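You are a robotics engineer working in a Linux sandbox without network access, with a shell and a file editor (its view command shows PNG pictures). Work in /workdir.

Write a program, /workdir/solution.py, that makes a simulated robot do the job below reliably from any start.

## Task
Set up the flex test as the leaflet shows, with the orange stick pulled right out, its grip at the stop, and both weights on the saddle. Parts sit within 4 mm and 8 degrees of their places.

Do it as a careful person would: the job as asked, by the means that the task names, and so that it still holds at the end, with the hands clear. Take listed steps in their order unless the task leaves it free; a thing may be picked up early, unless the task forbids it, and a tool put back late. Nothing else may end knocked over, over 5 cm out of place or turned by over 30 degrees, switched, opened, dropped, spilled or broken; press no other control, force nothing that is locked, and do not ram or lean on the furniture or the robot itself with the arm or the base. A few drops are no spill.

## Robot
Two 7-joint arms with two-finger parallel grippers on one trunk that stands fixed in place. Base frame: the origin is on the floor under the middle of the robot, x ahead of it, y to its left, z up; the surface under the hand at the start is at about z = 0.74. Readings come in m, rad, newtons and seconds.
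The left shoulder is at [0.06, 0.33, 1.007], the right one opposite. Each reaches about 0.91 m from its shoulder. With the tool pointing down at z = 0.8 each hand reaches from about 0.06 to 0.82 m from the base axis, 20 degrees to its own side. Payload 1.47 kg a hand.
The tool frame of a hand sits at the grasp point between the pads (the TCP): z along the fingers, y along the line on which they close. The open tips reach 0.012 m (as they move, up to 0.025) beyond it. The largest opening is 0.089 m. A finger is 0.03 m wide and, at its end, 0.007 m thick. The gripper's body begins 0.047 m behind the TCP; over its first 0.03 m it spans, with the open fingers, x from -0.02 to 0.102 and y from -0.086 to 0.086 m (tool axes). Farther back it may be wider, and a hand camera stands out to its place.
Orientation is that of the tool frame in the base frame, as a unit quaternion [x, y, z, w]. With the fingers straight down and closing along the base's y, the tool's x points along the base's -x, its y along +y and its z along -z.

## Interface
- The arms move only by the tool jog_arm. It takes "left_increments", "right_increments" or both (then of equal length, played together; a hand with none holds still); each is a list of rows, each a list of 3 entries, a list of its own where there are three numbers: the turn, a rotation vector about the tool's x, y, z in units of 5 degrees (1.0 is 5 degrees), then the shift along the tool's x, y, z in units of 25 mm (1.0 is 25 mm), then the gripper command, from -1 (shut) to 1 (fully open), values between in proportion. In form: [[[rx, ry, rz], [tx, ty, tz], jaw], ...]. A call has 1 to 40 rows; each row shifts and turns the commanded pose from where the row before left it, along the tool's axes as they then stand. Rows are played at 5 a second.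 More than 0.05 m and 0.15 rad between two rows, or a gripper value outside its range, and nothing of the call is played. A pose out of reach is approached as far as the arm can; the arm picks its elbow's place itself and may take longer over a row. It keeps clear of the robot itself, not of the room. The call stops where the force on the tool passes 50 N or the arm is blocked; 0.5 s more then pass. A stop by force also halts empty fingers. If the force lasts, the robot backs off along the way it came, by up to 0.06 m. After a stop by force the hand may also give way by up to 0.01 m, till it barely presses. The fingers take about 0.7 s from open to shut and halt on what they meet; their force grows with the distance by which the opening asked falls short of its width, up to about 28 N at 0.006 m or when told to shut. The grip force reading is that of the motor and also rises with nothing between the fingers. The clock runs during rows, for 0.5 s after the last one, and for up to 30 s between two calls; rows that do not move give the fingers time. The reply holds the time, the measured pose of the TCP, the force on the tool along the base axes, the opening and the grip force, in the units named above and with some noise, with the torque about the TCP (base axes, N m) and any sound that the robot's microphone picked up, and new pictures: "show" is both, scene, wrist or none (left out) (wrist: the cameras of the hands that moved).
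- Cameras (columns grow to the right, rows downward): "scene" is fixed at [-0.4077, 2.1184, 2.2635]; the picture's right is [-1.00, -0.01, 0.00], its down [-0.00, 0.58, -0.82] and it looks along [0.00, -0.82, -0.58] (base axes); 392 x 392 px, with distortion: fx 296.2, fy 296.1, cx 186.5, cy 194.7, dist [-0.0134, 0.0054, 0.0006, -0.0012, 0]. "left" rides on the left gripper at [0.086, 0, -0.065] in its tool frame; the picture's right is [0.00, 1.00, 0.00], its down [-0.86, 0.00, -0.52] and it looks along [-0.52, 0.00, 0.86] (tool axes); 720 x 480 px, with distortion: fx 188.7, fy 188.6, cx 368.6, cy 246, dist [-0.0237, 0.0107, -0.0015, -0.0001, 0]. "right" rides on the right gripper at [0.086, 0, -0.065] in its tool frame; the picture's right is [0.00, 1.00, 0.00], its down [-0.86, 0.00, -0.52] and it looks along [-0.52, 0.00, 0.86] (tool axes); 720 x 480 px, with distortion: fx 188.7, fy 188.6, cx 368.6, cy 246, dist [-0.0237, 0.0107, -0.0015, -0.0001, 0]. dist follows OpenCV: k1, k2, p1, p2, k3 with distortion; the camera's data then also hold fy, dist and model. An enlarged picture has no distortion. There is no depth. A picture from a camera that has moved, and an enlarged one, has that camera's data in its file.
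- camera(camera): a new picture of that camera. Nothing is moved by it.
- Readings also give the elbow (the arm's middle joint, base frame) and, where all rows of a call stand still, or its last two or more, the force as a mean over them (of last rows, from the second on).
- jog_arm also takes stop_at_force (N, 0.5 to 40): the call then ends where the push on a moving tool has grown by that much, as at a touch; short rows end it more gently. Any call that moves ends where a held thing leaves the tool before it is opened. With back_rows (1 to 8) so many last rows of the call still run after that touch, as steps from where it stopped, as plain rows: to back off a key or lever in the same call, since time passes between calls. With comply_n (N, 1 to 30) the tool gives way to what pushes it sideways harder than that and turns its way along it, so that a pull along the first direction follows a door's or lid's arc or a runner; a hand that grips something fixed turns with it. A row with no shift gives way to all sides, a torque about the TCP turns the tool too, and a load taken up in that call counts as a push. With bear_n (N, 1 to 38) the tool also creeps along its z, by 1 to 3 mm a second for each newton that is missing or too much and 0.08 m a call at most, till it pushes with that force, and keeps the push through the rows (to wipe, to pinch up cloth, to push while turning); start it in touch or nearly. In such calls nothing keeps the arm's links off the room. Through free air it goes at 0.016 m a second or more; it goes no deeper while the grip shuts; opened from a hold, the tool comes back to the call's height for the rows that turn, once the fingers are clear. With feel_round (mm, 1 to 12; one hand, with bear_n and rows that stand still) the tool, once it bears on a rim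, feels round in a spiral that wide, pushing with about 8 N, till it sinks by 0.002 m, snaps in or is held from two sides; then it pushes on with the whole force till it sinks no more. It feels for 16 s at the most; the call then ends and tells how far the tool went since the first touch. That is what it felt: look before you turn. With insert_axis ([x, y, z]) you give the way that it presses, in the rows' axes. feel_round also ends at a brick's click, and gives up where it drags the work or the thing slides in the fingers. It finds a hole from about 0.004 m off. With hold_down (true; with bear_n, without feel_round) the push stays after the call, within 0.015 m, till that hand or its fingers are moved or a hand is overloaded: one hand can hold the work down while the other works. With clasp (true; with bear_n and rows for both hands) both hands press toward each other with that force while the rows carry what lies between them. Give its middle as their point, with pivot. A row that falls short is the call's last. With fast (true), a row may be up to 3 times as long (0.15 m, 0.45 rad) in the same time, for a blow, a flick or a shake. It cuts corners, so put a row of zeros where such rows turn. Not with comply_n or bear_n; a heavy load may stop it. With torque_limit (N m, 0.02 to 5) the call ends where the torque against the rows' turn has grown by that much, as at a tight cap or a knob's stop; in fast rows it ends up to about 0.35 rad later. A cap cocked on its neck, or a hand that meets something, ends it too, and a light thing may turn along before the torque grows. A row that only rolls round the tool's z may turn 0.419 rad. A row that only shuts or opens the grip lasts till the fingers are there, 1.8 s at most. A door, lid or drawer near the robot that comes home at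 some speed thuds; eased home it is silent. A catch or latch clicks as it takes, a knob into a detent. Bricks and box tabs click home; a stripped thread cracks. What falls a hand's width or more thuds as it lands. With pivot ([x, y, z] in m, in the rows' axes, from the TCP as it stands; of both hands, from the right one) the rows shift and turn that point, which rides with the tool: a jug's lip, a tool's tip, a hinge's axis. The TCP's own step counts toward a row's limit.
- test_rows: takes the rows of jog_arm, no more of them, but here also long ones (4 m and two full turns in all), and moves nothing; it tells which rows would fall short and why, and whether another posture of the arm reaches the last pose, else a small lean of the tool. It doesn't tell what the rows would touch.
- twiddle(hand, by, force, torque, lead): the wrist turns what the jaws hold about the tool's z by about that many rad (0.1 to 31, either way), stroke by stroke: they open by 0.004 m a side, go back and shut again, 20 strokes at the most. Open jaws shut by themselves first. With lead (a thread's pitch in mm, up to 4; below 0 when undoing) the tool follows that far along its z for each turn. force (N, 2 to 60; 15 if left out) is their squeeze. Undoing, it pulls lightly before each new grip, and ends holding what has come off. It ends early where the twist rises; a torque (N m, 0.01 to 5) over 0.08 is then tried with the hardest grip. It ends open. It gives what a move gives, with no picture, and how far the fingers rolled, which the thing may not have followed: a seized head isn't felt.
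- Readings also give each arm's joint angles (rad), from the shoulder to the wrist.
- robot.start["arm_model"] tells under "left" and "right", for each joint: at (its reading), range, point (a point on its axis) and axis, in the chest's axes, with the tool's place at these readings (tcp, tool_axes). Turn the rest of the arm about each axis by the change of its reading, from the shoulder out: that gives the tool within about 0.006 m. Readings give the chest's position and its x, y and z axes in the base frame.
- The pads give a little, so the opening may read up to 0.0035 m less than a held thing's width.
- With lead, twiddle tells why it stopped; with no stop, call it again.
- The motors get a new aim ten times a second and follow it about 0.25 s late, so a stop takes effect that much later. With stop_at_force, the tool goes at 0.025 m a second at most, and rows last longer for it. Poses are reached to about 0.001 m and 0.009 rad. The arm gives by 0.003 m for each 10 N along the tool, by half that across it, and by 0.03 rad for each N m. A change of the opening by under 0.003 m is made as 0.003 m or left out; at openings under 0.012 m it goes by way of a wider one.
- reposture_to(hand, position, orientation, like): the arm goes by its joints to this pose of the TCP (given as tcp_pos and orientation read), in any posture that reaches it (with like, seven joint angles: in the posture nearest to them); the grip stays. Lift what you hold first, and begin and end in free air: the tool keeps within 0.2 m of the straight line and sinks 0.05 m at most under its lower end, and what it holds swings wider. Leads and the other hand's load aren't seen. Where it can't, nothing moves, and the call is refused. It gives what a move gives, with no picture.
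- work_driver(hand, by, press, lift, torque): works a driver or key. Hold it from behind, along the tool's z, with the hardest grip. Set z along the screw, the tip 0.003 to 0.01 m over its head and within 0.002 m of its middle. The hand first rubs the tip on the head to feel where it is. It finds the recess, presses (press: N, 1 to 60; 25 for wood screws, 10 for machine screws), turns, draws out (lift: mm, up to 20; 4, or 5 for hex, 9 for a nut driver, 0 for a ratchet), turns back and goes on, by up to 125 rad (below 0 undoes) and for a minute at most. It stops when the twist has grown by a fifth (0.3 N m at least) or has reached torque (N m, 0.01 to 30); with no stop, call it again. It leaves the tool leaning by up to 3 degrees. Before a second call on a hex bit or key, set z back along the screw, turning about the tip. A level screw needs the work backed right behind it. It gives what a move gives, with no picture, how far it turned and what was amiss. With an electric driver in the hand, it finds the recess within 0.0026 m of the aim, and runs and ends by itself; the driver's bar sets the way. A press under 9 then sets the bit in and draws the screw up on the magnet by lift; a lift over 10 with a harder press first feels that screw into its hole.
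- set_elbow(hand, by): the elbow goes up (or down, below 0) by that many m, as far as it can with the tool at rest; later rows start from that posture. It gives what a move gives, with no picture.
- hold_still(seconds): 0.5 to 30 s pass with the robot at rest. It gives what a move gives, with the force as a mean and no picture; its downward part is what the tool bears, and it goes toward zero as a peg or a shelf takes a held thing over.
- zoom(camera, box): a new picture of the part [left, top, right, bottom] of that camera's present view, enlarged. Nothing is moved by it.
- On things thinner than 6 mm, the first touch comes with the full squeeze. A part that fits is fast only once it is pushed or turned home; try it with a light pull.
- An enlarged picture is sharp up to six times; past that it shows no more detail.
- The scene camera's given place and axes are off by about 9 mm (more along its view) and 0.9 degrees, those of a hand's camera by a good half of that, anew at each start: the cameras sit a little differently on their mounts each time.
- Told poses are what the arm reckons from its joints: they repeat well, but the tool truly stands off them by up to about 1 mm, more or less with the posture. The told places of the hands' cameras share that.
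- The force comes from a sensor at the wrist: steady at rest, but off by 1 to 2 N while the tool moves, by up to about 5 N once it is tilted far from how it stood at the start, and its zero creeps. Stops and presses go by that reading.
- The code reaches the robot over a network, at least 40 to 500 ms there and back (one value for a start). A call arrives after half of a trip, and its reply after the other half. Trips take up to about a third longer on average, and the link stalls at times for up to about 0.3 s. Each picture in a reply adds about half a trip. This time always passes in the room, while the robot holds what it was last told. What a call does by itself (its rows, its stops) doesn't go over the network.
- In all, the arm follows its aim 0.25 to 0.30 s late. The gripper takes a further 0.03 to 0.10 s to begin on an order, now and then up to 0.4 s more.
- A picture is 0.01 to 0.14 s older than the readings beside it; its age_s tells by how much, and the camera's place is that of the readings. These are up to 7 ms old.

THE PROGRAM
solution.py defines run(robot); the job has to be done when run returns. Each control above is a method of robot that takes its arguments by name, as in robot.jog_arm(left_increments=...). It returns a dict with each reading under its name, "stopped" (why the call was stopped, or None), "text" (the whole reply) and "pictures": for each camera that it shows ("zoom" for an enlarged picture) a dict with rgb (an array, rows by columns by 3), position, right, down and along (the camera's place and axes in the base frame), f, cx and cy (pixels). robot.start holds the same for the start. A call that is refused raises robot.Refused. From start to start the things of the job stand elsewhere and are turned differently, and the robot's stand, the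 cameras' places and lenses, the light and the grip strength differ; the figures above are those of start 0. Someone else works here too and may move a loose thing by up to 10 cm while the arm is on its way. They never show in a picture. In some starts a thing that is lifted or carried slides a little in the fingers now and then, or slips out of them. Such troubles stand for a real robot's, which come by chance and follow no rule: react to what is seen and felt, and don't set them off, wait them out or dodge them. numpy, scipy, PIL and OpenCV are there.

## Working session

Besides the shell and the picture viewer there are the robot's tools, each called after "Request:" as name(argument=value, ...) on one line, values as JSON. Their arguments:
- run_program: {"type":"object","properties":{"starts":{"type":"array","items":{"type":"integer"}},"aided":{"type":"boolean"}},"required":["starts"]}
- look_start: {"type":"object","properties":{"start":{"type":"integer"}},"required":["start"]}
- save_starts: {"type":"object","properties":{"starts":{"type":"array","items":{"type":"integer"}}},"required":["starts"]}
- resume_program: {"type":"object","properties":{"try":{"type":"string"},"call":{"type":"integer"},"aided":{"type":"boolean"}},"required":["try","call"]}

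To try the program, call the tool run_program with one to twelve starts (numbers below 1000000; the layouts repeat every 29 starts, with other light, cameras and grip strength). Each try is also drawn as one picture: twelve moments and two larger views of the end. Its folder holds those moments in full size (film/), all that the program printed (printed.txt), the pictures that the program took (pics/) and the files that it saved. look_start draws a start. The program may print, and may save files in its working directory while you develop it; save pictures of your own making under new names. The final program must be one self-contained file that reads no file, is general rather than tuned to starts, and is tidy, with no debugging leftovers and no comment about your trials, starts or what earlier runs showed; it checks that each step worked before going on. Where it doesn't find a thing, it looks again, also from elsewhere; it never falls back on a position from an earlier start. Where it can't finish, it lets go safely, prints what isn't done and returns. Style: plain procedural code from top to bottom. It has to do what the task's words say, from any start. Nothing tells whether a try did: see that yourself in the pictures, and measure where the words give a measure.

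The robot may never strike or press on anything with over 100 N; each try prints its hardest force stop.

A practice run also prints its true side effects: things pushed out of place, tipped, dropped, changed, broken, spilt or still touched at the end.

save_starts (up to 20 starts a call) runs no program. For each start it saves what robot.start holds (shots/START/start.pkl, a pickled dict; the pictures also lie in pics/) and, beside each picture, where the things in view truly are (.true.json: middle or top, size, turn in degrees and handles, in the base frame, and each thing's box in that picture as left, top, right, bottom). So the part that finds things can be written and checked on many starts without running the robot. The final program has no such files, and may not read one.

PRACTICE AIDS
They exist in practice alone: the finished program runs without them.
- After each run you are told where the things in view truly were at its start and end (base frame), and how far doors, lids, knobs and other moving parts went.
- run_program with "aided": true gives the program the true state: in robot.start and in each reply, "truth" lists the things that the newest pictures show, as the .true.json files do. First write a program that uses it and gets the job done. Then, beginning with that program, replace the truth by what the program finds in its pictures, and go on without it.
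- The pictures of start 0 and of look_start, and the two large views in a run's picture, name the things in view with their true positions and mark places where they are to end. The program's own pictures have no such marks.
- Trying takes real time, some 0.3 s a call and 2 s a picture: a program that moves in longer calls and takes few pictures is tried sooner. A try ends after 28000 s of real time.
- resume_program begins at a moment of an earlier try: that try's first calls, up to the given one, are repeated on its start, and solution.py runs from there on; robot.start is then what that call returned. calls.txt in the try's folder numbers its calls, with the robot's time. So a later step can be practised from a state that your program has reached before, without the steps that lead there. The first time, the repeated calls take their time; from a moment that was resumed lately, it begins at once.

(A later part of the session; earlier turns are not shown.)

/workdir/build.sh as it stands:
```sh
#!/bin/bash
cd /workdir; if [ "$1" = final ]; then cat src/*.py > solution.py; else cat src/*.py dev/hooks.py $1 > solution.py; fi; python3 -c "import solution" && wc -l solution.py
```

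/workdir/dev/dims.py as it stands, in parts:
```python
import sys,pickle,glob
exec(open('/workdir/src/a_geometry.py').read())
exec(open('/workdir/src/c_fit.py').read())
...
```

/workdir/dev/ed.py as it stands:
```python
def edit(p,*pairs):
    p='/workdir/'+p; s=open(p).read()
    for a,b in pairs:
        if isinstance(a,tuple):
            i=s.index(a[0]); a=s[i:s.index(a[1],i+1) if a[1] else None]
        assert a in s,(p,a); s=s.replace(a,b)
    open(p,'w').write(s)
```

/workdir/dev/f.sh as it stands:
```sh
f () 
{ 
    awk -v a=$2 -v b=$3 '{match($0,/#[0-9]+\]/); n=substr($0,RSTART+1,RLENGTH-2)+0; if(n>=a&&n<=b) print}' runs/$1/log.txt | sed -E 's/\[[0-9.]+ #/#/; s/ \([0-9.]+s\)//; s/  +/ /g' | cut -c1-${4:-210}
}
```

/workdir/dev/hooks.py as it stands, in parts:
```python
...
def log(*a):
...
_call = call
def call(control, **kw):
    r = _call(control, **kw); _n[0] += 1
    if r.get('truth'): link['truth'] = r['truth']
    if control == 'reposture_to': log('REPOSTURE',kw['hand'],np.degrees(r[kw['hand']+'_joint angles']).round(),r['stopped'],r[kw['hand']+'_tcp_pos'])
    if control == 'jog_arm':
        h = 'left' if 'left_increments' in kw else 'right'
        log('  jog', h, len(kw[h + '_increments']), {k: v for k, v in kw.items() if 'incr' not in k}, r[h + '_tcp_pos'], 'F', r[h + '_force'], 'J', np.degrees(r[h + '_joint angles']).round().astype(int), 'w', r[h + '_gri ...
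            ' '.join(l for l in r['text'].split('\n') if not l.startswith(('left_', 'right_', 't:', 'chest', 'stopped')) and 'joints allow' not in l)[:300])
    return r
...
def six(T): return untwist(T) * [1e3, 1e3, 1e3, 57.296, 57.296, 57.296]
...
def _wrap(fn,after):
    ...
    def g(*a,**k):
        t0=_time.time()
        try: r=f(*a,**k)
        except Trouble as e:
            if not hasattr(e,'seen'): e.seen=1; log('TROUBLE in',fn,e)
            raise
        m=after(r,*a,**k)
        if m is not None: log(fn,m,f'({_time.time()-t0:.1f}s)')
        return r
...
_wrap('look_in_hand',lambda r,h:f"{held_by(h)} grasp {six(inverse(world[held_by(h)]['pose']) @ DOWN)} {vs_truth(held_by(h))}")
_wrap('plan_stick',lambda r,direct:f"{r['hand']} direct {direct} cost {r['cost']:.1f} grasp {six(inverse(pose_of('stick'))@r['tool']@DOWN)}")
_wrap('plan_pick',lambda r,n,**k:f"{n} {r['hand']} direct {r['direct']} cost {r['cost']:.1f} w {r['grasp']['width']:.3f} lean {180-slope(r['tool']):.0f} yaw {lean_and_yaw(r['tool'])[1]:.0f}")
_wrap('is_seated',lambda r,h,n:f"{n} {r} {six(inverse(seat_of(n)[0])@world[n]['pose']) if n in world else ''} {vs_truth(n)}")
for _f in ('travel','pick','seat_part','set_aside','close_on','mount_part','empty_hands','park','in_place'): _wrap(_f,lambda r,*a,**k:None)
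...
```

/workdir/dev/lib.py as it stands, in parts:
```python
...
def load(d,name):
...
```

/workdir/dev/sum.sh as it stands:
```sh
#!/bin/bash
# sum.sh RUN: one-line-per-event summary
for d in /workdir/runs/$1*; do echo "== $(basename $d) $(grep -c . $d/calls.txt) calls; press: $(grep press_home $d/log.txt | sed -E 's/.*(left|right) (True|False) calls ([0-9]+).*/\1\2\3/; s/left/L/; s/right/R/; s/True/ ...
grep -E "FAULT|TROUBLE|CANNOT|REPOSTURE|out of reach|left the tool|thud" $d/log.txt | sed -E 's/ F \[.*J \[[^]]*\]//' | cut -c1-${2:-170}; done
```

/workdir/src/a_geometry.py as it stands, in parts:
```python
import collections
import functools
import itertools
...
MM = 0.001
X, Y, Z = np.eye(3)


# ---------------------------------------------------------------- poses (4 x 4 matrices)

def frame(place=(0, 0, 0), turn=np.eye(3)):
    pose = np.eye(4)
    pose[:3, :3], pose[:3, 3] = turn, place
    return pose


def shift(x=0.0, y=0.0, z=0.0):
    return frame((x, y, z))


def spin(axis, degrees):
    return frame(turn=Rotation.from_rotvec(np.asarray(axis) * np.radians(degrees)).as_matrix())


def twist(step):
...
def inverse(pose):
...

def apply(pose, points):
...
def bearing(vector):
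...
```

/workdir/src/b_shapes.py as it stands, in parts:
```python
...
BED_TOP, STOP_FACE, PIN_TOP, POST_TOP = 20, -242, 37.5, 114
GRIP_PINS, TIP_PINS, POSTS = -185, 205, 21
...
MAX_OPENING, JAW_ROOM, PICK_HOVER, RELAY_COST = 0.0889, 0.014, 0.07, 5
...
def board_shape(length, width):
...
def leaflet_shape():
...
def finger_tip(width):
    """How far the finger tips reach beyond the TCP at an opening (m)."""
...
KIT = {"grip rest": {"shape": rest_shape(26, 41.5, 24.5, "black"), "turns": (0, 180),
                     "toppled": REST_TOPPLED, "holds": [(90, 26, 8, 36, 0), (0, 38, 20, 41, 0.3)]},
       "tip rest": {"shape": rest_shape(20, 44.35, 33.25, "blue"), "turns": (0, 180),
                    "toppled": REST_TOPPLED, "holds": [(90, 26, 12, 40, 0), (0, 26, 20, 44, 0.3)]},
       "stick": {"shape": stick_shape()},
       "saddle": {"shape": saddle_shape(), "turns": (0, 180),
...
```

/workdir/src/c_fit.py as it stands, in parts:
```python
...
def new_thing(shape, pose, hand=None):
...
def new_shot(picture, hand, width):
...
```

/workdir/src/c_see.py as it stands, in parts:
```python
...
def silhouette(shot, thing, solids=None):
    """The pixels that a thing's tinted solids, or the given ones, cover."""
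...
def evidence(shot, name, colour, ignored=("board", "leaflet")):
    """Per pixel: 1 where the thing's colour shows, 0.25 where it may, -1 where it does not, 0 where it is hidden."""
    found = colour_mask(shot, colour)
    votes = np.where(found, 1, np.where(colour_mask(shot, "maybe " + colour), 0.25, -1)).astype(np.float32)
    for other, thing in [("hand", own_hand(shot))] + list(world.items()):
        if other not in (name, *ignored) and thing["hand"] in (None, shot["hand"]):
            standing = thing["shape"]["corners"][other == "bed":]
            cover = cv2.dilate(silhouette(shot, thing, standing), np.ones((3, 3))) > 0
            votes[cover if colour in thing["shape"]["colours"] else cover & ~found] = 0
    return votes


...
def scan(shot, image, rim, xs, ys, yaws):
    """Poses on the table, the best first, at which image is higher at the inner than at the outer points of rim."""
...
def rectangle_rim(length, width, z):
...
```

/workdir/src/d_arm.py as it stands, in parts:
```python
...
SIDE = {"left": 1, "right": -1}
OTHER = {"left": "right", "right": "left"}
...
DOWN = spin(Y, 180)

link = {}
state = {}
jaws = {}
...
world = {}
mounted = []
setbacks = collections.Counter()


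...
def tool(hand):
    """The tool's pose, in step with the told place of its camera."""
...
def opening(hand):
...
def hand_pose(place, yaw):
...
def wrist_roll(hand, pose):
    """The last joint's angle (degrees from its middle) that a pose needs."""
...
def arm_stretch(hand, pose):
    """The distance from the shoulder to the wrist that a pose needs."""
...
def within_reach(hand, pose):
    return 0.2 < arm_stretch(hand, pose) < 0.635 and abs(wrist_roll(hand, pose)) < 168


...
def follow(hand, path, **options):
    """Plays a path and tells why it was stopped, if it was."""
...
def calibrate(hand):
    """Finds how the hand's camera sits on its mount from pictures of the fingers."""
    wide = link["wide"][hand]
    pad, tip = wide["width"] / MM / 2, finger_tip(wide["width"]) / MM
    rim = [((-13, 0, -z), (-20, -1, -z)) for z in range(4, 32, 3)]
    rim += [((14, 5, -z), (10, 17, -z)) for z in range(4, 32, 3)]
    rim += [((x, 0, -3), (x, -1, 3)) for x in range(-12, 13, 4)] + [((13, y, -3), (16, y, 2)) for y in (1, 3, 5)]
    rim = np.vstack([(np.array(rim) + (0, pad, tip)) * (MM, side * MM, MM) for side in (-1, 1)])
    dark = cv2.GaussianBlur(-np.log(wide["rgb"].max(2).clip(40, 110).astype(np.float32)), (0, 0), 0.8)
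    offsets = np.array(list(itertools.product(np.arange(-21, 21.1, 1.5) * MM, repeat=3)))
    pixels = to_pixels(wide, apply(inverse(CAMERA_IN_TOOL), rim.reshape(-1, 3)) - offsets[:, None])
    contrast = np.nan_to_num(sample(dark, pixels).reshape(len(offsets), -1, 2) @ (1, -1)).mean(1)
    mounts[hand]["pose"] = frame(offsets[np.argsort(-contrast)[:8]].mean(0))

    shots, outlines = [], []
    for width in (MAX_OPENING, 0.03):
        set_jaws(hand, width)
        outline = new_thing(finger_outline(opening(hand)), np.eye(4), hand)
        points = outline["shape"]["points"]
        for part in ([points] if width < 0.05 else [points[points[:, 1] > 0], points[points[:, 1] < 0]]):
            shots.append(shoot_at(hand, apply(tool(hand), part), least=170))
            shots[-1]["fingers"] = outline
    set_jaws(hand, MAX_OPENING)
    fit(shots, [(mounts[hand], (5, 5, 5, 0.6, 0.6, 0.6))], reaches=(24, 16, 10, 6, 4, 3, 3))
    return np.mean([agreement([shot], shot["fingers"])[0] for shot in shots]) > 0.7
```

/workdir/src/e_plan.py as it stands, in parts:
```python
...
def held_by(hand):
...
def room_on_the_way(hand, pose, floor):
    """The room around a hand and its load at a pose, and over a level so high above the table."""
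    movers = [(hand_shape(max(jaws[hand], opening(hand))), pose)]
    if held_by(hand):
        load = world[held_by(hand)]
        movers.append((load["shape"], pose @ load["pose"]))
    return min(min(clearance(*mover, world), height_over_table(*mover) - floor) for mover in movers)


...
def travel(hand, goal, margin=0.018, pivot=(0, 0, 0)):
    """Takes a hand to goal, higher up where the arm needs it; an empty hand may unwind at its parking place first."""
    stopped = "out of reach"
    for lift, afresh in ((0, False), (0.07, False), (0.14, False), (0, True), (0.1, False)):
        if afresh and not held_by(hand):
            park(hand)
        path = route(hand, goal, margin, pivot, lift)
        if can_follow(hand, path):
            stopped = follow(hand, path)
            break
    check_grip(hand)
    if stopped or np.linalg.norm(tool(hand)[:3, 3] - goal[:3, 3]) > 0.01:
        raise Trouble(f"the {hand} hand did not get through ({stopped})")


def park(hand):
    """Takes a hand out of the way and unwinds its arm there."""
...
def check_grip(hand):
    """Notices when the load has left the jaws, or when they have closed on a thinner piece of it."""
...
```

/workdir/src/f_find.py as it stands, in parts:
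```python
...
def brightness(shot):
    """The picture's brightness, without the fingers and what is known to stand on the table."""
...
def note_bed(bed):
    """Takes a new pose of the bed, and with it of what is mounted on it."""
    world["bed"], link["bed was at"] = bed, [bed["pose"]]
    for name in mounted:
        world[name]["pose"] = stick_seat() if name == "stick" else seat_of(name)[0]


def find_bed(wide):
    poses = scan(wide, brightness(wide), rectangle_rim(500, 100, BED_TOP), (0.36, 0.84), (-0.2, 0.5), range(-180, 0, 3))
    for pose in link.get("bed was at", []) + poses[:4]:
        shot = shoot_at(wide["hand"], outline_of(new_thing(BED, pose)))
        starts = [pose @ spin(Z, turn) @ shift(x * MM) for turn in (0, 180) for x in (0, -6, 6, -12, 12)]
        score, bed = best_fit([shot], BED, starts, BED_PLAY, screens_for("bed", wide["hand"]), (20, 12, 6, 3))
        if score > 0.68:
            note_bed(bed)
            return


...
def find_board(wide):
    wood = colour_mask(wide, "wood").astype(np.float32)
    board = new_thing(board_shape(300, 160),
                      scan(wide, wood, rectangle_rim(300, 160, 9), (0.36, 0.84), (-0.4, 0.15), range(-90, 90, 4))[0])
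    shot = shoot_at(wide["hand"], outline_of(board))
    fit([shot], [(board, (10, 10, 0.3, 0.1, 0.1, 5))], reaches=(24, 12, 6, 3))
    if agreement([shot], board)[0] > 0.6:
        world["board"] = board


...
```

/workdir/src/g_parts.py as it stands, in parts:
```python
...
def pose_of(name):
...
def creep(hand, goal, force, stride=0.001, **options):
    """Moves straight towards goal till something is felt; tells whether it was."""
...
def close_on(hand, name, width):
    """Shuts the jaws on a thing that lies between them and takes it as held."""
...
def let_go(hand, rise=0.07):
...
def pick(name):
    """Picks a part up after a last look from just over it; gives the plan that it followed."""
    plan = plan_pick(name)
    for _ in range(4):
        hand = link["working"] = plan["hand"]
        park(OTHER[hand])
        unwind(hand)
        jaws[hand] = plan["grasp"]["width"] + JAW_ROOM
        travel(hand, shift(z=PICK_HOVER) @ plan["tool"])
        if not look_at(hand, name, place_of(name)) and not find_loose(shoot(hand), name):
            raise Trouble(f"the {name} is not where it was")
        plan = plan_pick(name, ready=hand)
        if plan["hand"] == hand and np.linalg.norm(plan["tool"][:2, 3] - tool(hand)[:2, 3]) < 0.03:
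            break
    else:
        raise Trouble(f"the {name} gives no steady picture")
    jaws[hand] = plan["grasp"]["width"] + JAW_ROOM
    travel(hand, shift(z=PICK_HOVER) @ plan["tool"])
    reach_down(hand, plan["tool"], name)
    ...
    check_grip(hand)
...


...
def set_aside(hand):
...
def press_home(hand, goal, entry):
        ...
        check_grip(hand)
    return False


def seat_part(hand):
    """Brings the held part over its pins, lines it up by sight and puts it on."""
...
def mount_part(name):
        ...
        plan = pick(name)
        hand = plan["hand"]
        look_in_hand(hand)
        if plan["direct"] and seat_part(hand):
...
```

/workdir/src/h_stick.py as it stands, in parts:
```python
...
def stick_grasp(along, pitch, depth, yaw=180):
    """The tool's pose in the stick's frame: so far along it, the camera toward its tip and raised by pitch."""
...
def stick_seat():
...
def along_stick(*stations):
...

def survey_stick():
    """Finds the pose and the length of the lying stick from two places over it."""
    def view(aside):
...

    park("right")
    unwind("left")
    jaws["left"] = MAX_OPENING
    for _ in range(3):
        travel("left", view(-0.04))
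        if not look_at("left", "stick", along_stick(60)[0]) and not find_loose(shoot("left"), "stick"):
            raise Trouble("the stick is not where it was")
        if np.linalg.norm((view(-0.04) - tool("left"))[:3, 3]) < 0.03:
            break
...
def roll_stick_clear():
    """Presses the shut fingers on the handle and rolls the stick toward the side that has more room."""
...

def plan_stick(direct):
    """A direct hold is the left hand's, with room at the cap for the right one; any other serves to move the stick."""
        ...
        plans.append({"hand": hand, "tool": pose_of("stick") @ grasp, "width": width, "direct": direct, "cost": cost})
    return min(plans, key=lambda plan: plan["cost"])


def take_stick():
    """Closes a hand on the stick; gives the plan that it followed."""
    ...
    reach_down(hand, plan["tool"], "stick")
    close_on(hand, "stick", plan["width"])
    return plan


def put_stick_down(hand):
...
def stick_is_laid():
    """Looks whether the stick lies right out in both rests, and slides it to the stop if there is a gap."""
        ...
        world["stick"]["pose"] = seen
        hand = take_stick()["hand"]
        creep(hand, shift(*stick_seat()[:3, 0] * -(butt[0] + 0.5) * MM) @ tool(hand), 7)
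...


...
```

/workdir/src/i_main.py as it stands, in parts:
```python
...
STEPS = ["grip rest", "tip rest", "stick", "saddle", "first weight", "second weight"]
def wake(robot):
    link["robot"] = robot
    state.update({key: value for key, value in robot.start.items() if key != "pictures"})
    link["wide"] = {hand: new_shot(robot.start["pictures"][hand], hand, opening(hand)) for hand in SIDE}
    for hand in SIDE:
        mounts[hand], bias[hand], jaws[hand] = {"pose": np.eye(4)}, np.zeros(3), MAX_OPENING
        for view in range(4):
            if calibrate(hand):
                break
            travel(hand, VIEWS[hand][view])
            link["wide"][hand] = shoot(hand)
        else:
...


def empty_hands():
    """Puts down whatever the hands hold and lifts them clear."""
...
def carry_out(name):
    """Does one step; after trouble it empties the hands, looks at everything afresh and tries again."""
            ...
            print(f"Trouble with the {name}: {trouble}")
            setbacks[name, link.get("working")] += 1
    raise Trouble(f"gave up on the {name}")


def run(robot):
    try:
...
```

```bash
cd /workdir && . dev/f.sh; dev/sum.sh 026_start24 | head -30; grep -n "survey_stick\|plan_stick" runs/026_start24/log.txt | head -5; echo; f 026_start20 14 40 | grep -v "recognise\|best_fit"
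```

```text
== 026_start24 399 calls; press: L5  gap: 
[51.2 #35] FAULT grip rest at [0.5  0.3  0.84]
[52.8 #36] TROUBLE in travel the grip rest slipped in the left hand
[62.5 #40] REPOSTURE left [  6. -23. -38. 122. -14.  76. -57.] None [0.3599, 0.5799, 1.04]
[174.5 #96] FAULT tip rest at [0.63 0.08 0.82]
[176.1 #97] TROUBLE in travel the tip rest slipped in the right hand
[203.7 #109] REPOSTURE left [  6. -23. -38. 122. -14.  77. -57.] None [0.3601, 0.5798, 1.0399]
[247.8 #132]   jog left 4 {'stop_at_force': 5} [0.6342, 0.0755, 0.8319] w 0.0 20.5 stopped in row 4 (left hand): the held thing left the tool 
[249.4 #133] TROUBLE in seat_part the tip rest slipped in the left hand
[269.2 #143] can_follow CANNOT left [0.75 0.51 0.97] (0.5s)
[269.2 #143] can_follow CANNOT left [0.75 0.51 0.97] (0.5s)
[269.2 #143] can_follow CANNOT left [0.75 0.51 0.97] (0.6s)
[277.4 #145] REPOSTURE left [  6. -23. -39. 122. -15.  76. -57.] None [0.3601, 0.5798, 1.0401]
[277.4 #145] can_follow CANNOT left [0.75 0.51 0.97] (0.6s)
[277.4 #145] can_follow CANNOT left [0.75 0.51 0.97] (0.5s)
[277.4 #145] TROUBLE in travel the left hand did not get through (out of reach)
[299.4 #160] can_follow CANNOT left [0.75 0.51 0.97] (0.9s)
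[299.4 #160] can_follow CANNOT left [0.75 0.51 0.97] (0.8s)
[299.4 #160] can_follow CANNOT left [0.75 0.51 0.97] (0.7s)
[305.1 #161] can_follow CANNOT left [0.75 0.51 0.97] (0.7s)
[305.1 #161] can_follow CANNOT left [0.75 0.51 0.97] (0.6s)
[305.1 #161] TROUBLE in travel the left hand did not get through (out of reach)
[327.4 #176] can_follow CANNOT left [0.75 0.51 0.97] (0.9s)
[327.4 #176] can_follow CANNOT left [0.75 0.51 0.97] (0.7s)
[327.4 #176] can_follow CANNOT left [0.75 0.51 0.97] (0.6s)
[332.8 #177] can_follow CANNOT left [0.75 0.51 0.97] (0.5s)
[332.8 #177] can_follow CANNOT left [0.75 0.51 0.97] (0.6s)
[332.8 #177] TROUBLE in travel the left hand did not get through (out of reach)
[354.9 #192] can_follow CANNOT left [0.75 0.51 0.97] (0.7s)
[354.9 #192] can_follow CANNOT left [0.75 0.51 0.97] (0.8s)

#16] look_at left stick True at [633. 580. 767.6] yaw 11.2 tilt 1.3 | err [ 5. 2. -7.4] tyaw 12.0 ttilt 0
#17] jog right 8 {} [0.5195, -0.1694, 1.0802] F [0.2, 0.3, -0.5] J [ 54 2 -36 96 1 82 -165] w 0.0884 0.1 
#20] look_at right grip rest True at [ 596.1 -125.2 769.6] yaw 82.5 tilt 0.0 | err [ 0.1 -1.2 -0.4] tyaw 82.0 ttilt 0
#21] look_at right tip rest True at [ 599.9 -181.4 771.1] yaw 89.2 tilt 0.0 | err [-0.1 -1.4 0.1] tyaw -90.0 ttilt 0
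#22] look_at right saddle True at [701.4 -78.7 777.1] yaw 126.4 tilt 0.0 | err [-0.6 -1.7 0.1] tyaw -53.0 ttilt 0
#23] look_at right first weight True at [310.9 -87.7 748.4] yaw 0.0 tilt 0.0 | err [-0.1 -0.7 0.4] tyaw 16.0 ttilt 0
#24] look_at right second weight True at [446.5 8.7 748.2] yaw 0.0 tilt 0.0 | err [ 0.5 -1.3 0.2] tyaw 55.0 ttilt 0
#24] find ['bed', 'leaflet', 'board', 'grip rest', 'tip rest', 'stick', 'saddle', 'first weight', 'second weight'] bed at [569.1 212.2 791.3] yaw -91.0 tilt 0.2 | err [ 4.1 0.2 -5.7] tyaw -91.0 ttilt 0 known ['
#24] plan_pick grip rest left direct True cost 0.7 w 0.038 lean 12 yaw 82
#25] jog right 23 {} [0.3597, -0.5197, 1.0397] F [0.1, 0.6, 0.0] J [ 12 -31 -35 128 -17 79 -45] w 0.0884 0.0 
#26] jog left 15 {} [0.5961, -0.1216, 0.8677] F [0.2, -0.1, 0.0] J [ 57 54 -36 62 42 70 -78] w 0.0516 0.0 
#27] look_at left grip rest True at [ 596.4 -123.6 769.9] yaw 82.3 tilt 0.0 | err [ 0.4 0.4 -0.1] tyaw 82.0 ttilt 0
#27] plan_pick grip rest left direct True cost -0.8 w 0.038 lean 12 yaw 82
#28] jog left 4 {} [0.597, -0.122, 0.8699] F [0.0, 0.1, 0.0] J [ 57 54 -36 63 42 69 -78] w 0.052 0.0 
#29] jog left 23 {'stop_at_force': 5} [0.5968, -0.1221, 0.804] F [0.2, 0.1, 0.1] J [ 57 59 -35 65 45 64 -81] w 0.0516 0.0 
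#30] jog left 6 {'stop_at_force': 4} [0.5971, -0.1221, 0.7989] F [0.0, 0.1, 0.3] J [ 57 59 -35 65 45 63 -81] w 0.0516 0.0 
#31] jog left 5 {} [0.5971, -0.122, 0.7989] F [0.0, 0.0, 0.1] J [ 57 59 -35 65 45 63 -81] w 0.0 22.7 
#31] TROUBLE in close_on the jaws did not close on the grip rest as expected
#32] jog left 5 {} [0.5971, -0.122, 0.7989] F [-0.1, 0.2, 0.2] J [ 57 59 -35 65 45 63 -81] w 0.014 0.0 
#33] jog left 7 {} [0.5969, -0.1215, 0.8685] F [0.1, 0.0, -0.1] J [ 57 55 -38 62 44 71 -79] w 0.014 0.0 
#34] jog left 23 {} [0.358, 0.5786, 1.0439] F [0.2, 0.1, -0.1] J [ 37 -42 -56 120 -34 87 -39] w 0.014 0.2 
#35] REPOSTURE left [ 6. -23. -39. 122. -14. 76. -57.] None [0.3599, 0.5799, 1.0396]
#36] jog left 22 {} [0.5209, 0.2392, 1.0865] F [0.0, -0.1, 0.1] J [ 44 -2 -32 99 -1 82 -165] w 0.014 0.1 
#38] find ['bed'] bed at [569.3 212.5 791.1] yaw -91.1 tilt 0.2 | err [ 4.3 0.5 -5.9] tyaw -91.0 ttilt 0 known ['leaflet', 'stick', 'board', 'grip rest', 'tip rest', 'saddle', 'first weight', 'second weight', '
#39] jog left 23 {} [0.5342, 0.4133, 0.8885] F [0.0, -0.1, -0.1] J [ 33 10 -45 121 9 52 -39] w 0.0888 0.1 
```

```bash
cd /workdir && . dev/f.sh; f 026_start20 40 60 | grep "look_at" | cut -c1-150| head -3; echo; grep -n "FAULT" runs/026_start1/log.txt; f 026_start1 250 380 | grep -v "recognise\|best_fit\| jog " | cut -c1-170
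```

```text
#46] look_at left stick True at [633.4 581.1 766.8] yaw 11.0 tilt 1.6 | err [ 5.4 3.1 -8.2] tyaw 12.0 ttilt 0
#49] look_at right grip rest True at [507.8 -93. 769.7] yaw 80.8 tilt 0.0 | err [-0.2 -1. -0.3] tyaw 81.0 ttilt 0
#50] look_at right tip rest True at [ 599.8 -180.9 771.4] yaw 90.9 tilt 0.0 | err [-0.2 -0.9 0.4] tyaw -90.0 ttilt 0

41:[66.7 #36] FAULT grip rest at [0.47 0.06 0.84]
308:[506.7 #227] FAULT second weight at [0.58 0.1  0.88]
#250] TROUBLE in close_on the jaws did not close on the second weight as expected
#256] find ['bed'] bed at [591. 272.3 794.7] yaw -87.3 tilt 0.3 | err [-1. 1.3 -2.3] tyaw -87.0 ttilt 0 known ['leaflet', 'board', 'stick', 'grip rest', 'tip rest', 'sadd
#259] refit_bed at [591. 271.5 795.1] yaw -87.2 tilt 0.3 | err [-1. 0.5 -1.9] tyaw -87.0 ttilt 0
#260] agreement agreement 0.40 104
#260] is_seated second weight False 
#262] REPOSTURE left [ 6. -23. -39. 122. -15. 77. -57.] None [0.3598, 0.5802, 1.0398]
#265] look_at right second weight True at [566.9 40.5 781.6] yaw -0.1 tilt 89.7 | err [-1.1 -2.5 1.6] tyaw 180.0 ttilt 90
#265] find ['second weight'] bed at [591. 271.5 795.1] yaw -87.2 tilt 0.3 | err [-1. 0.5 -1.9] tyaw -87.0 ttilt 0 known ['leaflet', 'board', 'stick', 'grip rest', 'tip re
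#265] plan_pick second weight right direct False cost 15.2 w 0.044 lean 45 yaw 93
#268] look_at right second weight True at [568.9 43.5 781.5] yaw -0.5 tilt 90.0 | err [0.9 0.5 1.5] tyaw 180.0 ttilt 90
#268] TROUBLE in plan_pick no hand can get at the second weight
#274] find ['bed'] bed at [591.2 272.4 794.5] yaw -87.3 tilt 0.2 | err [-0.8 1.4 -2.5] tyaw -87.0 ttilt 0 known ['leaflet', 'board', 'stick', 'grip rest', 'tip rest', 'sa
#277] refit_bed at [590.9 271.6 795. ] yaw -87.2 tilt 0.3 | err [-1.1 0.6 -2. ] tyaw -87.0 ttilt 0
#278] agreement agreement 0.49 105
#278] is_seated second weight False 
#282] look_at right second weight True at [567.1 40.9 781. ] yaw 179.7 tilt 90.2 | err [-0.9 -2.1 1. ] tyaw 180.0 ttilt 90
#282] find ['second weight'] bed at [590.9 271.6 795. ] yaw -87.2 tilt 0.3 | err [-1.1 0.6 -2. ] tyaw -87.0 ttilt 0 known ['leaflet', 'board', 'stick', 'grip rest', 'tip 
#282] plan_pick second weight right direct False cost 16.7 w 0.044 lean 45 yaw -88
#284] look_at right second weight True at [568.2 44.6 781.3] yaw 179.6 tilt 90.7 | err [0.2 1.6 1.3] tyaw 180.0 ttilt 90
#284] TROUBLE in plan_pick no hand can get at the second weight
#290] find ['bed'] bed at [591.1 272.6 794.5] yaw -87.3 tilt 0.2 | err [-0.9 1.6 -2.5] tyaw -87.0 ttilt 0 known ['leaflet', 'board', 'stick', 'grip rest', 'tip rest', 'sa
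#293] refit_bed at [590.8 271.4 794.9] yaw -87.2 tilt 0.3 | err [-1.2 0.4 -2.1] tyaw -87.0 ttilt 0
#294] agreement agreement 0.50 105
#294] is_seated second weight False 
#296] REPOSTURE left [ 6. -23. -39. 122. -14. 77. -57.] None [0.3599, 0.5798, 1.04]
#299] look_at right second weight True at [567.6 40.8 781.3] yaw 0.5 tilt 89.6 | err [-0.4 -2.2 1.3] tyaw 180.0 ttilt 90
#299] find ['second weight'] bed at [590.8 271.4 794.9] yaw -87.2 tilt 0.3 | err [-1.2 0.4 -2.1] tyaw -87.0 ttilt 0 known ['leaflet', 'board', 'stick', 'grip rest', 'tip 
#299] plan_pick second weight left direct False cost 16.3 w 0.044 lean 45 yaw 93
#302] look_at left second weight True at [567.7 41.7 781.2] yaw -0.3 tilt 89.6 | err [-0.3 -1.3 1.2] tyaw 180.0 ttilt 90
#302] plan_pick second weight left direct False cost 15.0 w 0.044 lean 45 yaw 92
#308] look_in_hand second weight grasp [-16.62 16.4 14.03 -94.98 38.27 105.37] at [570.4 45.3 807.7] yaw -0.3 tilt 89.5 | err [ 0.4 0.3 -1.3] tyaw 180.0 ttilt 90
#313] look_at left second weight True at [362. 18.4 748.1] yaw 0.1 tilt 0.0 | err [ 0. -0.6 0.1] tyaw 157.0 ttilt 0
#313] plan_pick second weight left direct True cost 1.2 w 0.044 lean 0 yaw 135
#315] REPOSTURE left [ 7. -23. -39. 122. -15. 77. -56.] None [0.3597, 0.5795, 1.0401]
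#317] look_at left second weight True at [362. 18.7 748.4] yaw 0.0 tilt 0.0 | err [-0. -0.3 0.4] tyaw 157.0 ttilt 0
#317] plan_pick second weight left direct True cost -0.3 w 0.044 lean 0 yaw 135
#323] look_in_hand second weight grasp [ 0.91 -0.95 26.83 -0.43 -0.08 135.22] at [361.6 19.2 776.5] yaw 0.0 tilt 0.1 | err [-0.4 0.2 -1.5] tyaw 158.0 ttilt 0
#325] look_in_hand second weight grasp [ 1.1 -0.87 26.78 0.13 0.36 135.22] at [591.5 250.4 896.5] yaw 32.8 tilt 0.3 | err [-0.5 -0.6 -1.5] tyaw -170.0 ttilt 0
#327] refit_bed at [591.4 271.2 795.8] yaw -87.1 tilt 0.2 | err [-0.6 0.2 -1.2] tyaw -87.0 ttilt 0
#329] look_in_hand second weight grasp [ 1.29 -0.82 26.63 0.86 0.58 135.22] at [593. 250.5 881.4] yaw 32.8 tilt 0.5 | err [-0. -0.5 -0.6] tyaw -170.0 ttilt 0
#332] look_in_hand second weight grasp [ 1.07 -1.16 26.3 1.26 -0.64 135.19] at [593.3 249.9 846.2] yaw 32.9 tilt 1.3 | err [ 0.3 -0.1 -0.8] tyaw -169.0 ttilt 1
#332] height_over 0.3
#332] press_home second weight left True calls 3 off(tool axes) [ 0.75 0.56 -0.32 0.2 0.31 0.03] F [-1.4, 0.6, 5.9]
#336] refit_bed at [591.5 271.3 795.8] yaw -87.1 tilt 0.3 | err [-0.5 0.3 -1.2] tyaw -87.0 ttilt 0
#337] agreement agreement 0.98 136
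#337] is_seated second weight True [ 0.74 1.28 0.92 0.22 0.2 -0. ] at [593.7 249.9 846.5] yaw -87.1 tilt 0.3 | err [ 0.7 -0.1 -0.5] tyaw -169.0 ttilt 0
#339] look_at left stick True at [584.9 401.7 802.2] yaw -87.0 tilt 0.4 | err [-0.1 -2.3 0.2] tyaw -87.0 ttilt 1
#343] drawn_out [120.8 121. ] []
#343] survey_stick at [585. 402.9 801.4] yaw -87.1 tilt 0.0 | err [ 0. -1.1 -0.6] tyaw -87.0 ttilt 1
#345] refit_bed at [591.1 271.2 795. ] yaw -87.2 tilt 0.2 | err [-0.9 0.2 -2. ] tyaw -87.0 ttilt 0
#345] stick_is_laid True [ 0. 0. 0. 450. 0. 0.]
```

```bash
cd /workdir && python3 - <<'E'
exec(open('/workdir/dev/ed.py').read())
edit('src/d_arm.py',
('setbacks = collections.Counter()','setbacks = collections.Counter()\nunreached = {"left": [], "right": []}'),
('''    return 0.2 < arm_stretch(hand, pose) < 0.635 and abs(wrist_roll(hand, pose)) < 168''',
'''    failed = any((np.abs(pose - other) < (0.2, 0.2, 0.2, 0.02)).all() for other in unreached[hand])
    return 0.2 < arm_stretch(hand, pose) < 0.635 and abs(wrist_roll(hand, pose)) < 168 and not failed'''))
edit('src/e_plan.py',
('''            stopped = follow(hand, path)
            break
    check_grip(hand)''','''            stopped = follow(hand, path)
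            break
    else:
        unreached[hand].append(goal)
    check_grip(hand)'''))
edit('src/h_stick.py',
(('def survey_stick','    park("right")\n    unwind'),'''def stick_views():
    """Two poses of the left hand over the stick, side by side, from which its camera sees all of it."""
    options = []
    for along, turn in itertools.product(range(20, 260, 30), (90, -90)):
        over = hand_pose(along_stick(along)[0] + 0.2 * Z, bearing(pose_of("stick")[:3, 0]) + turn)
        views = [over @ shift(aside) for aside in (-0.126, -0.036)]
        cost = sum(not within_reach("left", view) for view in views) + abs(along - 170) / 500
        options.append((cost + arm_stretch("left", views[0]), views))
    return min(options, key=lambda option: option[0])[1]


def survey_stick():
    """Finds the pose and the length of the lying stick from two places over it."""
'''),
('''        travel("left", view(-0.04))
''','''        seen = along_stick(0, 200)
        travel("left", stick_views()[0])
'''),
('''        if np.linalg.norm((view(-0.04) - tool("left"))[:3, 3]) < 0.03:''','''        if np.abs(along_stick(0, 200) - seen).max() < 0.03:'''))
E
sed -n '/^def survey_stick/,/^def roll/p' src/h_stick.py
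cat > /tmp/k.py <<'E'
exec(open('/workdir/dev/lib.py').read())
for x,y,yaw in [(.684,.627,2),(.6,.574,0),(.648,.46,2),(.649,.25,-88),(.647,.414,-92),(.31,.32,-57),(.36,.22,-90),(.603,.633,9)]:
    world['stick']=new_thing(KIT['stick']['shape'],shift(x,y,.775)@spin(Z,yaw)@shift(-.1085))
    v=stick_views(); print(x,y,yaw,[(apply(inverse(pose_of('stick')),p[:3,3]).round(3),round(arm_stretch('left',p),3),round(wrist_roll('left',p))) for p in v])
E
python3 /tmp/k.py
```

```text
def survey_stick():
    """Finds the pose and the length of the lying stick from two places over it."""
    park("right")
    unwind("left")
    jaws["left"] = MAX_OPENING
    for _ in range(3):
        seen = along_stick(0, 200)
        travel("left", stick_views()[0])
        if not look_at("left", "stick", along_stick(60)[0]) and not find_loose(shoot("left"), "stick"):
            raise Trouble("the stick is not where it was")
        if np.abs(along_stick(0, 200) - seen).max() < 0.03:
            break
    shots = [shoot_at("left", along_stick(-20, 230))]
    move("left", tool("left") @ shift(0.09))
    shots.append(shoot_at("left", along_stick(-20, 230)))
    screens = screens_for("stick", "left")
    starts = [pose_of("stick") @ shift(0.1) @ spin(Z, yaw) @ shift(x * MM - 0.1, 0, z * MM)
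              for x, z, yaw in itertools.product((0, -5, 5), (0, -6, 6), (0, -2, 2))]
    score, stick = best_fit(shots, KIT["stick"]["shape"], starts, (5, 5, 15, 0.01, 5, 5), screens, (30, 20, 12, 6, 3))
    if score < 0.58:
        raise Trouble("the stick gives no steady picture")
    world["stick"] = stick
    shots.append(shoot_at("left", along_stick(180, 520)))
    note_sections(drawn_out(shots[-1], stick["pose"]))
    fit(shots, [(stick, (1, 1, 2, 0.01, 1, 1))], screens=screens, reaches=(6, 3))
    stick["pose"] = shift(z=max(TABLE + HANDLE / 2 - along_stick(100)[0, 2], 0)) @ level_stick(stick["pose"])


def roll_stick_clear():
0.684 0.627 2 [(array([ 0.08, -0.13,  0.2 ]), np.float64(0.588), 76), (array([ 0.08, -0.04,  0.2 ]), np.float64(0.614), 68)]
0.6 0.574 0 [(array([ 0.17, -0.13,  0.2 ]), np.float64(0.578), 79), (array([ 0.17, -0.04,  0.2 ]), np.float64(0.6), 71)]
0.648 0.46 2 [(array([ 0.17, -0.13,  0.2 ]), np.float64(0.617), 91), (array([ 0.17, -0.04,  0.2 ]), np.float64(0.62), 84)]
0.649 0.25 -88 [(array([ 0.17, -0.13,  0.2 ]), np.float64(0.464), 19), (array([ 0.17, -0.04,  0.2 ]), np.float64(0.542), 16)]
0.647 0.414 -92 [(array([ 0.17, -0.13,  0.2 ]), np.float64(0.44), -5), (array([ 0.17, -0.04,  0.2 ]), np.float64(0.52), -4)]
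0.31 0.32 -57 [(array([ 0.17, -0.13,  0.2 ]), np.float64(0.259), 69), (array([ 0.17, -0.04,  0.2 ]), np.float64(0.287), 51)]
0.36 0.22 -90 [(array([ 0.17, -0.13,  0.2 ]), np.float64(0.273), 45), (array([ 0.17, -0.04,  0.2 ]), np.float64(0.321), 33)]
0.603 0.633 9 [(array([ 0.17, -0.13,  0.2 ]), np.float64(0.614), 82), (array([ 0.17, -0.04,  0.2 ]), np.float64(0.631), 75)]
```

```bash
cd /workdir && python3 - <<'E'
exec(open('/workdir/dev/ed.py').read())
edit('src/a_geometry.py',
('import collections\n','''"""Sets up the flex test as its leaflet shows: both rests, the stick, the saddle and the two weights.

Things are found by fitting their shapes to the hand cameras' pictures and are put in place by touch.
Each step is checked by sight; after trouble the hands are emptied and the table is searched afresh.
"""
import collections
'''),
('''X, Y, Z = np.eye(3)
''','''X, Y, Z = np.eye(3)

link = {}                                   # the robot
state = {}                                  # its latest readings
jaws = {}                                   # the opening asked of each hand
lenses = {}                                 # a full picture from each hand's camera, for its lens data
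mounts = {}                                 # how each hand's camera sits off its told place
bias = {}                                   # how each hand's readings differ from its camera's told place
table_colour = {}                           # the table as each hand's camera shows it
world = {}                                  # the things that have been found, by name
notes = {}                                  # where the bed was last seen, and which hand is at work
mounted = []                                # the steps that are done
setbacks = collections.Counter()            # the troubles that each hand has had with each thing
unreached = collections.defaultdict(list)   # the poses that each hand could not reach


class Trouble(Exception):
    """A step did not go as meant."""
'''))
edit('src/d_arm.py',
(('link = {}\n','def call('),'\n'),
('link["wide"][hand]','lenses[hand]'),
('    shots, outlines = [], []\n','    shots = []\n'))
edit('src/f_find.py',('link["bed was at"] = bed','notes["bed was at"] = bed'),('link.get("bed was at"','notes.get("bed was at"'))
edit('src/g_parts.py',('link["working"]','notes["working"]'))
edit('src/h_stick.py',('link["working"]','notes["working"]'),
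('def plan_stick(direct):','def stick_holds(direct):'),
(('''    return min(plans, key=lambda plan: plan["cost"])


def take_stick''','''    hand = plan["hand"]
    park(OTHER'''),'''    return [plan for plan in plans if np.isfinite(plan["cost"])]


def plan_stick():
    return min(stick_holds(direct=True) or stick_holds(direct=False), key=lambda plan: plan["cost"], default=None)


def take_stick(plan):
'''),
('''    close_on(hand, "stick", plan["width"])
    return plan
''','''    close_on(hand, "stick", plan["width"])
'''),
(('''        hand = take_stick()["hand"]''','''    return False


def mount_stick'''),'''        plan = plan_stick()
        if plan is None:
            return False
        take_stick(plan)
        creep(plan["hand"], shift(*stick_seat()[:3, 0] * -(butt[0] + 0.5) * MM) @ tool(plan["hand"]), 7)
        let_go(plan["hand"], rise=0.1)
'''),
('''    for _ in range(3):
        survey_stick()
        plan = take_stick()
''','''    for _ in range(4):
        survey_stick()
        plan = plan_stick()
        if plan is None:
            roll_stick_clear()
            continue
        take_stick(plan)
'''))
edit('src/i_main.py',
('''    link["robot"] = robot
''','''    for store in (state, jaws, lenses, mounts, bias, table_colour, world, notes, mounted, setbacks, unreached):
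        store.clear()
    link["robot"] = robot
'''),
('''    link["wide"] = {hand: new_shot(robot.start["pictures"][hand], hand, opening(hand)) for hand in SIDE}
    for hand in SIDE:
        mounts[hand], bias[hand], jaws[hand] = {"pose": np.eye(4)}, np.zeros(3), MAX_OPENING
''','''    for hand in SIDE:
        lenses[hand] = new_shot(robot.start["pictures"][hand], hand, opening(hand))
        mounts[hand], bias[hand], jaws[hand] = {"pose": np.eye(4)}, np.zeros(3), MAX_OPENING
    for hand in SIDE:
'''),
('link["wide"][hand]','lenses[hand]'),('link.get("working")','notes.get("working")'))
edit('dev/hooks.py',(("_wrap('plan_stick'","\n_wrap('plan_pick'"),"_wrap('plan_stick',lambda r:r and f\"{r['hand']} direct {r['direct']} cost {r['cost']:.1f} grasp {six(inverse(pose_of('stick'))@r['tool']@DOWN)}\")"))
E
cat src/*.py | awk 'length>120{print NR": "$0}'; python3 -m pyflakes --version; cat src/*.py > /tmp/all.py; grep -n 'link\[' /tmp/all.py; sed -n '/^DOWN/,/^def reading/p' src/d_arm.py
```

```text
337:                   "holds": [(90, 44, 2.5, 13.7, 0), (90, 8, 20, 54, 1)] + [(yaw, 8, 32, 54, 2) for yaw in (0, 45, 135)]},
614:     """Ranks guesses by the thing's colour, each slid by up to slide mm, and fits the best; gives a score and a thing."""
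1016:             pose = shift(z=level * MM) @ spin(Z, yaw) @ DOWN @ spin(Y, pitch) @ shift(z=depth * MM - finger_tip(width * MM))
1134:     leaflet = new_thing(leaflet_shape(), scan(wide, brightness(wide), rim, (0.55, 0.95), (-0.2, 0.5), range(-42, 43, 3))[0])
1190:     near = [(x + dx, y, z) for dx in (-40, 40) for y in (-52, 52) for z in (BED_TOP, POST_TOP if x == POSTS else PIN_TOP)]
1344:         aside = untried.pop(int(np.argmin([np.linalg.norm(spot - hint) + np.linalg.norm(spot) / 2 for spot in untried])))
1534:         awkward = 2 * (not within_reach("left", pose @ stick_grasp(100, 20, 8))) + 20 * (not within_reach(hand, pose @ grasp))
748:    reply = getattr(link["robot"], control)(**arguments)
832:    return "fall short" not in link["robot"].test_rows(**{hand + "_increments": rows})["text"]
1704:    link["robot"] = robot
1725:        except (Trouble, link["robot"].Refused) as trouble:
1761:        except (Trouble, link["robot"].Refused) as trouble:
DOWN = spin(Y, 180)


def call(control, **arguments):
    reply = getattr(link["robot"], control)(**arguments)
    state.update({key: value for key, value in reply.items() if key != "pictures"})
    return reply
def reading(hand):
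python3.13: No module named pyflakes
```

```bash
cd /workdir && python3 - <<'E'
exec(open('/workdir/dev/ed.py').read())
edit('src/b_shapes.py',
('''"holds": [(90, 44, 2.5, 13.7, 0), (90, 8, 20, 54, 1)] + [(yaw, 8, 32, 54, 2) for yaw in (0, 45, 135)]},''',
'''"holds": [(90, 44, 2.5, 13.7, 0), (90, 8, 20, 54, 1),
                            (0, 8, 32, 54, 2), (45, 8, 32, 54, 2), (135, 8, 32, 54, 2)]},'''))
edit('src/c_see.py',
('''"""Ranks guesses by the thing's colour, each slid by up to slide mm, and fits the best; gives a score and a thing."""''',
'''"""Ranks guesses by colour, each slid by up to slide mm, and fits the best; gives a score and a thing."""'''))
edit('src/e_plan.py',
('''            pose = shift(z=level * MM) @ spin(Z, yaw) @ DOWN @ spin(Y, pitch) @ shift(z=depth * MM - finger_tip(width * MM))
''','''            aimed = shift(z=level * MM) @ spin(Z, yaw) @ DOWN @ spin(Y, pitch)
            pose = aimed @ shift(z=depth * MM - finger_tip(width * MM))
'''))
edit('src/f_find.py',
('''    leaflet = new_thing(leaflet_shape(), scan(wide, brightness(wide), rim, (0.55, 0.95), (-0.2, 0.5), range(-42, 43, 3))[0])
''','''    poses = scan(wide, brightness(wide), rim, (0.55, 0.95), (-0.2, 0.5), range(-42, 43, 3))
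    leaflet = new_thing(leaflet_shape(), poses[0])
'''),
('''    board = new_thing(board_shape(300, 160),
                      scan(wide, wood, rectangle_rim(300, 160, 9), (0.36, 0.84), (-0.4, 0.15), range(-90, 90, 4))[0])
''','''    poses = scan(wide, wood, rectangle_rim(300, 160, 9), (0.36, 0.84), (-0.4, 0.15), range(-90, 90, 4))
    board = new_thing(board_shape(300, 160), poses[0])
'''),
('''    near = [(x + dx, y, z) for dx in (-40, 40) for y in (-52, 52) for z in (BED_TOP, POST_TOP if x == POSTS else PIN_TOP)]
''','''    near = list(itertools.product((x - 40, x + 40), (-52, 52), (BED_TOP, POST_TOP if x == POSTS else PIN_TOP)))
'''))
edit('src/g_parts.py',
('''        aside = untried.pop(int(np.argmin([np.linalg.norm(spot - hint) + np.linalg.norm(spot) / 2 for spot in untried])))
''','''        untried.sort(key=lambda spot: np.linalg.norm(spot - hint) + np.linalg.norm(spot) / 2)
        aside = untried.pop(0)
'''))
edit('src/h_stick.py',
('''        awkward = 2 * (not within_reach("left", pose @ stick_grasp(100, 20, 8))) + 20 * (not within_reach(hand, pose @ grasp))
''','''        awkward = 20 * (not within_reach(hand, pose @ grasp))
        awkward += 2 * (not within_reach("left", pose @ stick_grasp(100, 20, 8)))
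'''))
edit('src/i_main.py',
('''            if held_by(hand):
                put_stick_down(hand) if held_by(hand) == "stick" else set_aside(hand)
        except (Trouble, link["robot"].Refused) as trouble:''','''            if held_by(hand) == "stick":
                put_stick_down(hand)
            elif held_by(hand):
                set_aside(hand)
        except Exception as trouble:'''),
('''        except (Trouble, link["robot"].Refused) as trouble:
            print(f"Trouble with''','''        except Exception as trouble:
            print(f"Trouble with'''),
(('def run(robot)',None),'''def stick_has_stayed():
    """Looks whether the stick is still right out and at the stop under its load."""
    for _ in range(3):
        try:
            return stick_is_laid()
        except Trouble as trouble:
            print("Trouble with the last look:", trouble)
            empty_hands()
    return False


def run(robot):
    try:
        wake(robot)
        for name in STEPS:
            carry_out(name)
            mounted.append(name)
        if not stick_has_stayed():
            mounted.remove("stick")
    except Exception as trouble:
        print("Stopping:", trouble)
    try:
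        empty_hands()
        for hand in SIDE:
            park(hand)
    except Exception as trouble:
        print("The hands may not be clear:", trouble)
    undone = [name for name in STEPS if name not in mounted]
    print("Not seen in place: " + ", ".join(undone) if undone else "The flex test is set up.")
'''))
edit('dev/hooks.py',("        except Trouble as e:\n            if not hasattr(e,'seen'): e.seen=1; log('TROUBLE in',fn,e)","        except Exception as e:\n            if not hasattr(e,'seen'):\n                e.seen=1; log('TROUBLE in',fn,e)\n                if not isinstance(e,Trouble): import traceback; log('BUG',traceback.format_exc()); print('BUG',repr(e))"))
E
cat src/*.py | awk 'length>120{print NR": "$0}'; cat > /tmp/unused.py <<'E'
import ast,glob,re
s=''.join(open(f).read() for f in sorted(glob.glob('/workdir/src/*.py')))
t=ast.parse(s)
names=[n.name for n in t.body if isinstance(n,(ast.FunctionDef,ast.ClassDef))]
for n in t.body:
    if isinstance(n,ast.Assign):
        for x in ast.walk(n.targets[0]):
            if isinstance(x,ast.Name): names.append(x.id)
print([n for n in names if len(re.findall(r'\b'+n+r'\b',s))<2])
import builtins
for f in t.body:
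    if isinstance(f,ast.FunctionDef):
        st={x.id for x in ast.walk(f) if isinstance(x,ast.Name) and isinstance(x.ctx,ast.Store)}|{a.arg for x in ast.walk(f) if isinstance(x,ast.arguments) for a in x.args+([x.vararg] if x.vararg else [])+([x.kwarg] if x.kwarg else [])}
        ld={x.id for x in ast.walk(f) if isinstance(x,ast.Name) and isinstance(x.ctx,ast.Load)}
        inner={x.name for x in ast.walk(f) if isinstance(x,(ast.FunctionDef,ast.ExceptHandler))}
        u=st-ld-{'_'}; m=ld-st-set(names)-set(dir(builtins))-inner-{'np','cv2','itertools','functools','collections','ConvexHull','Rotation'}
        sh=st&set(names)
        if u or m or sh: print(f.name,'unused',u,'missing',m,'shadow',sh)
E
python3 /tmp/unused.py; ./build.sh dev/none.py
```

```text
['run']
evidence unused set() missing set() shadow {'standing'}
1876 solution.py
```

```bash
cd /workdir && python3 - <<'E'
exec(open('/workdir/dev/ed.py').read())
edit('src/c_see.py',
('''            standing = thing["shape"]["corners"][other == "bed":]
            cover = cv2.dilate(silhouette(shot, thing, standing), np.ones((3, 3))) > 0''',
'''            raised = thing["shape"]["corners"][other == "bed":]
            cover = cv2.dilate(silhouette(shot, thing, raised), np.ones((3, 3))) > 0'''))
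E
python3 /tmp/unused.py; ./build.sh dev/none.py
```

```text
['run']
1876 solution.py
```

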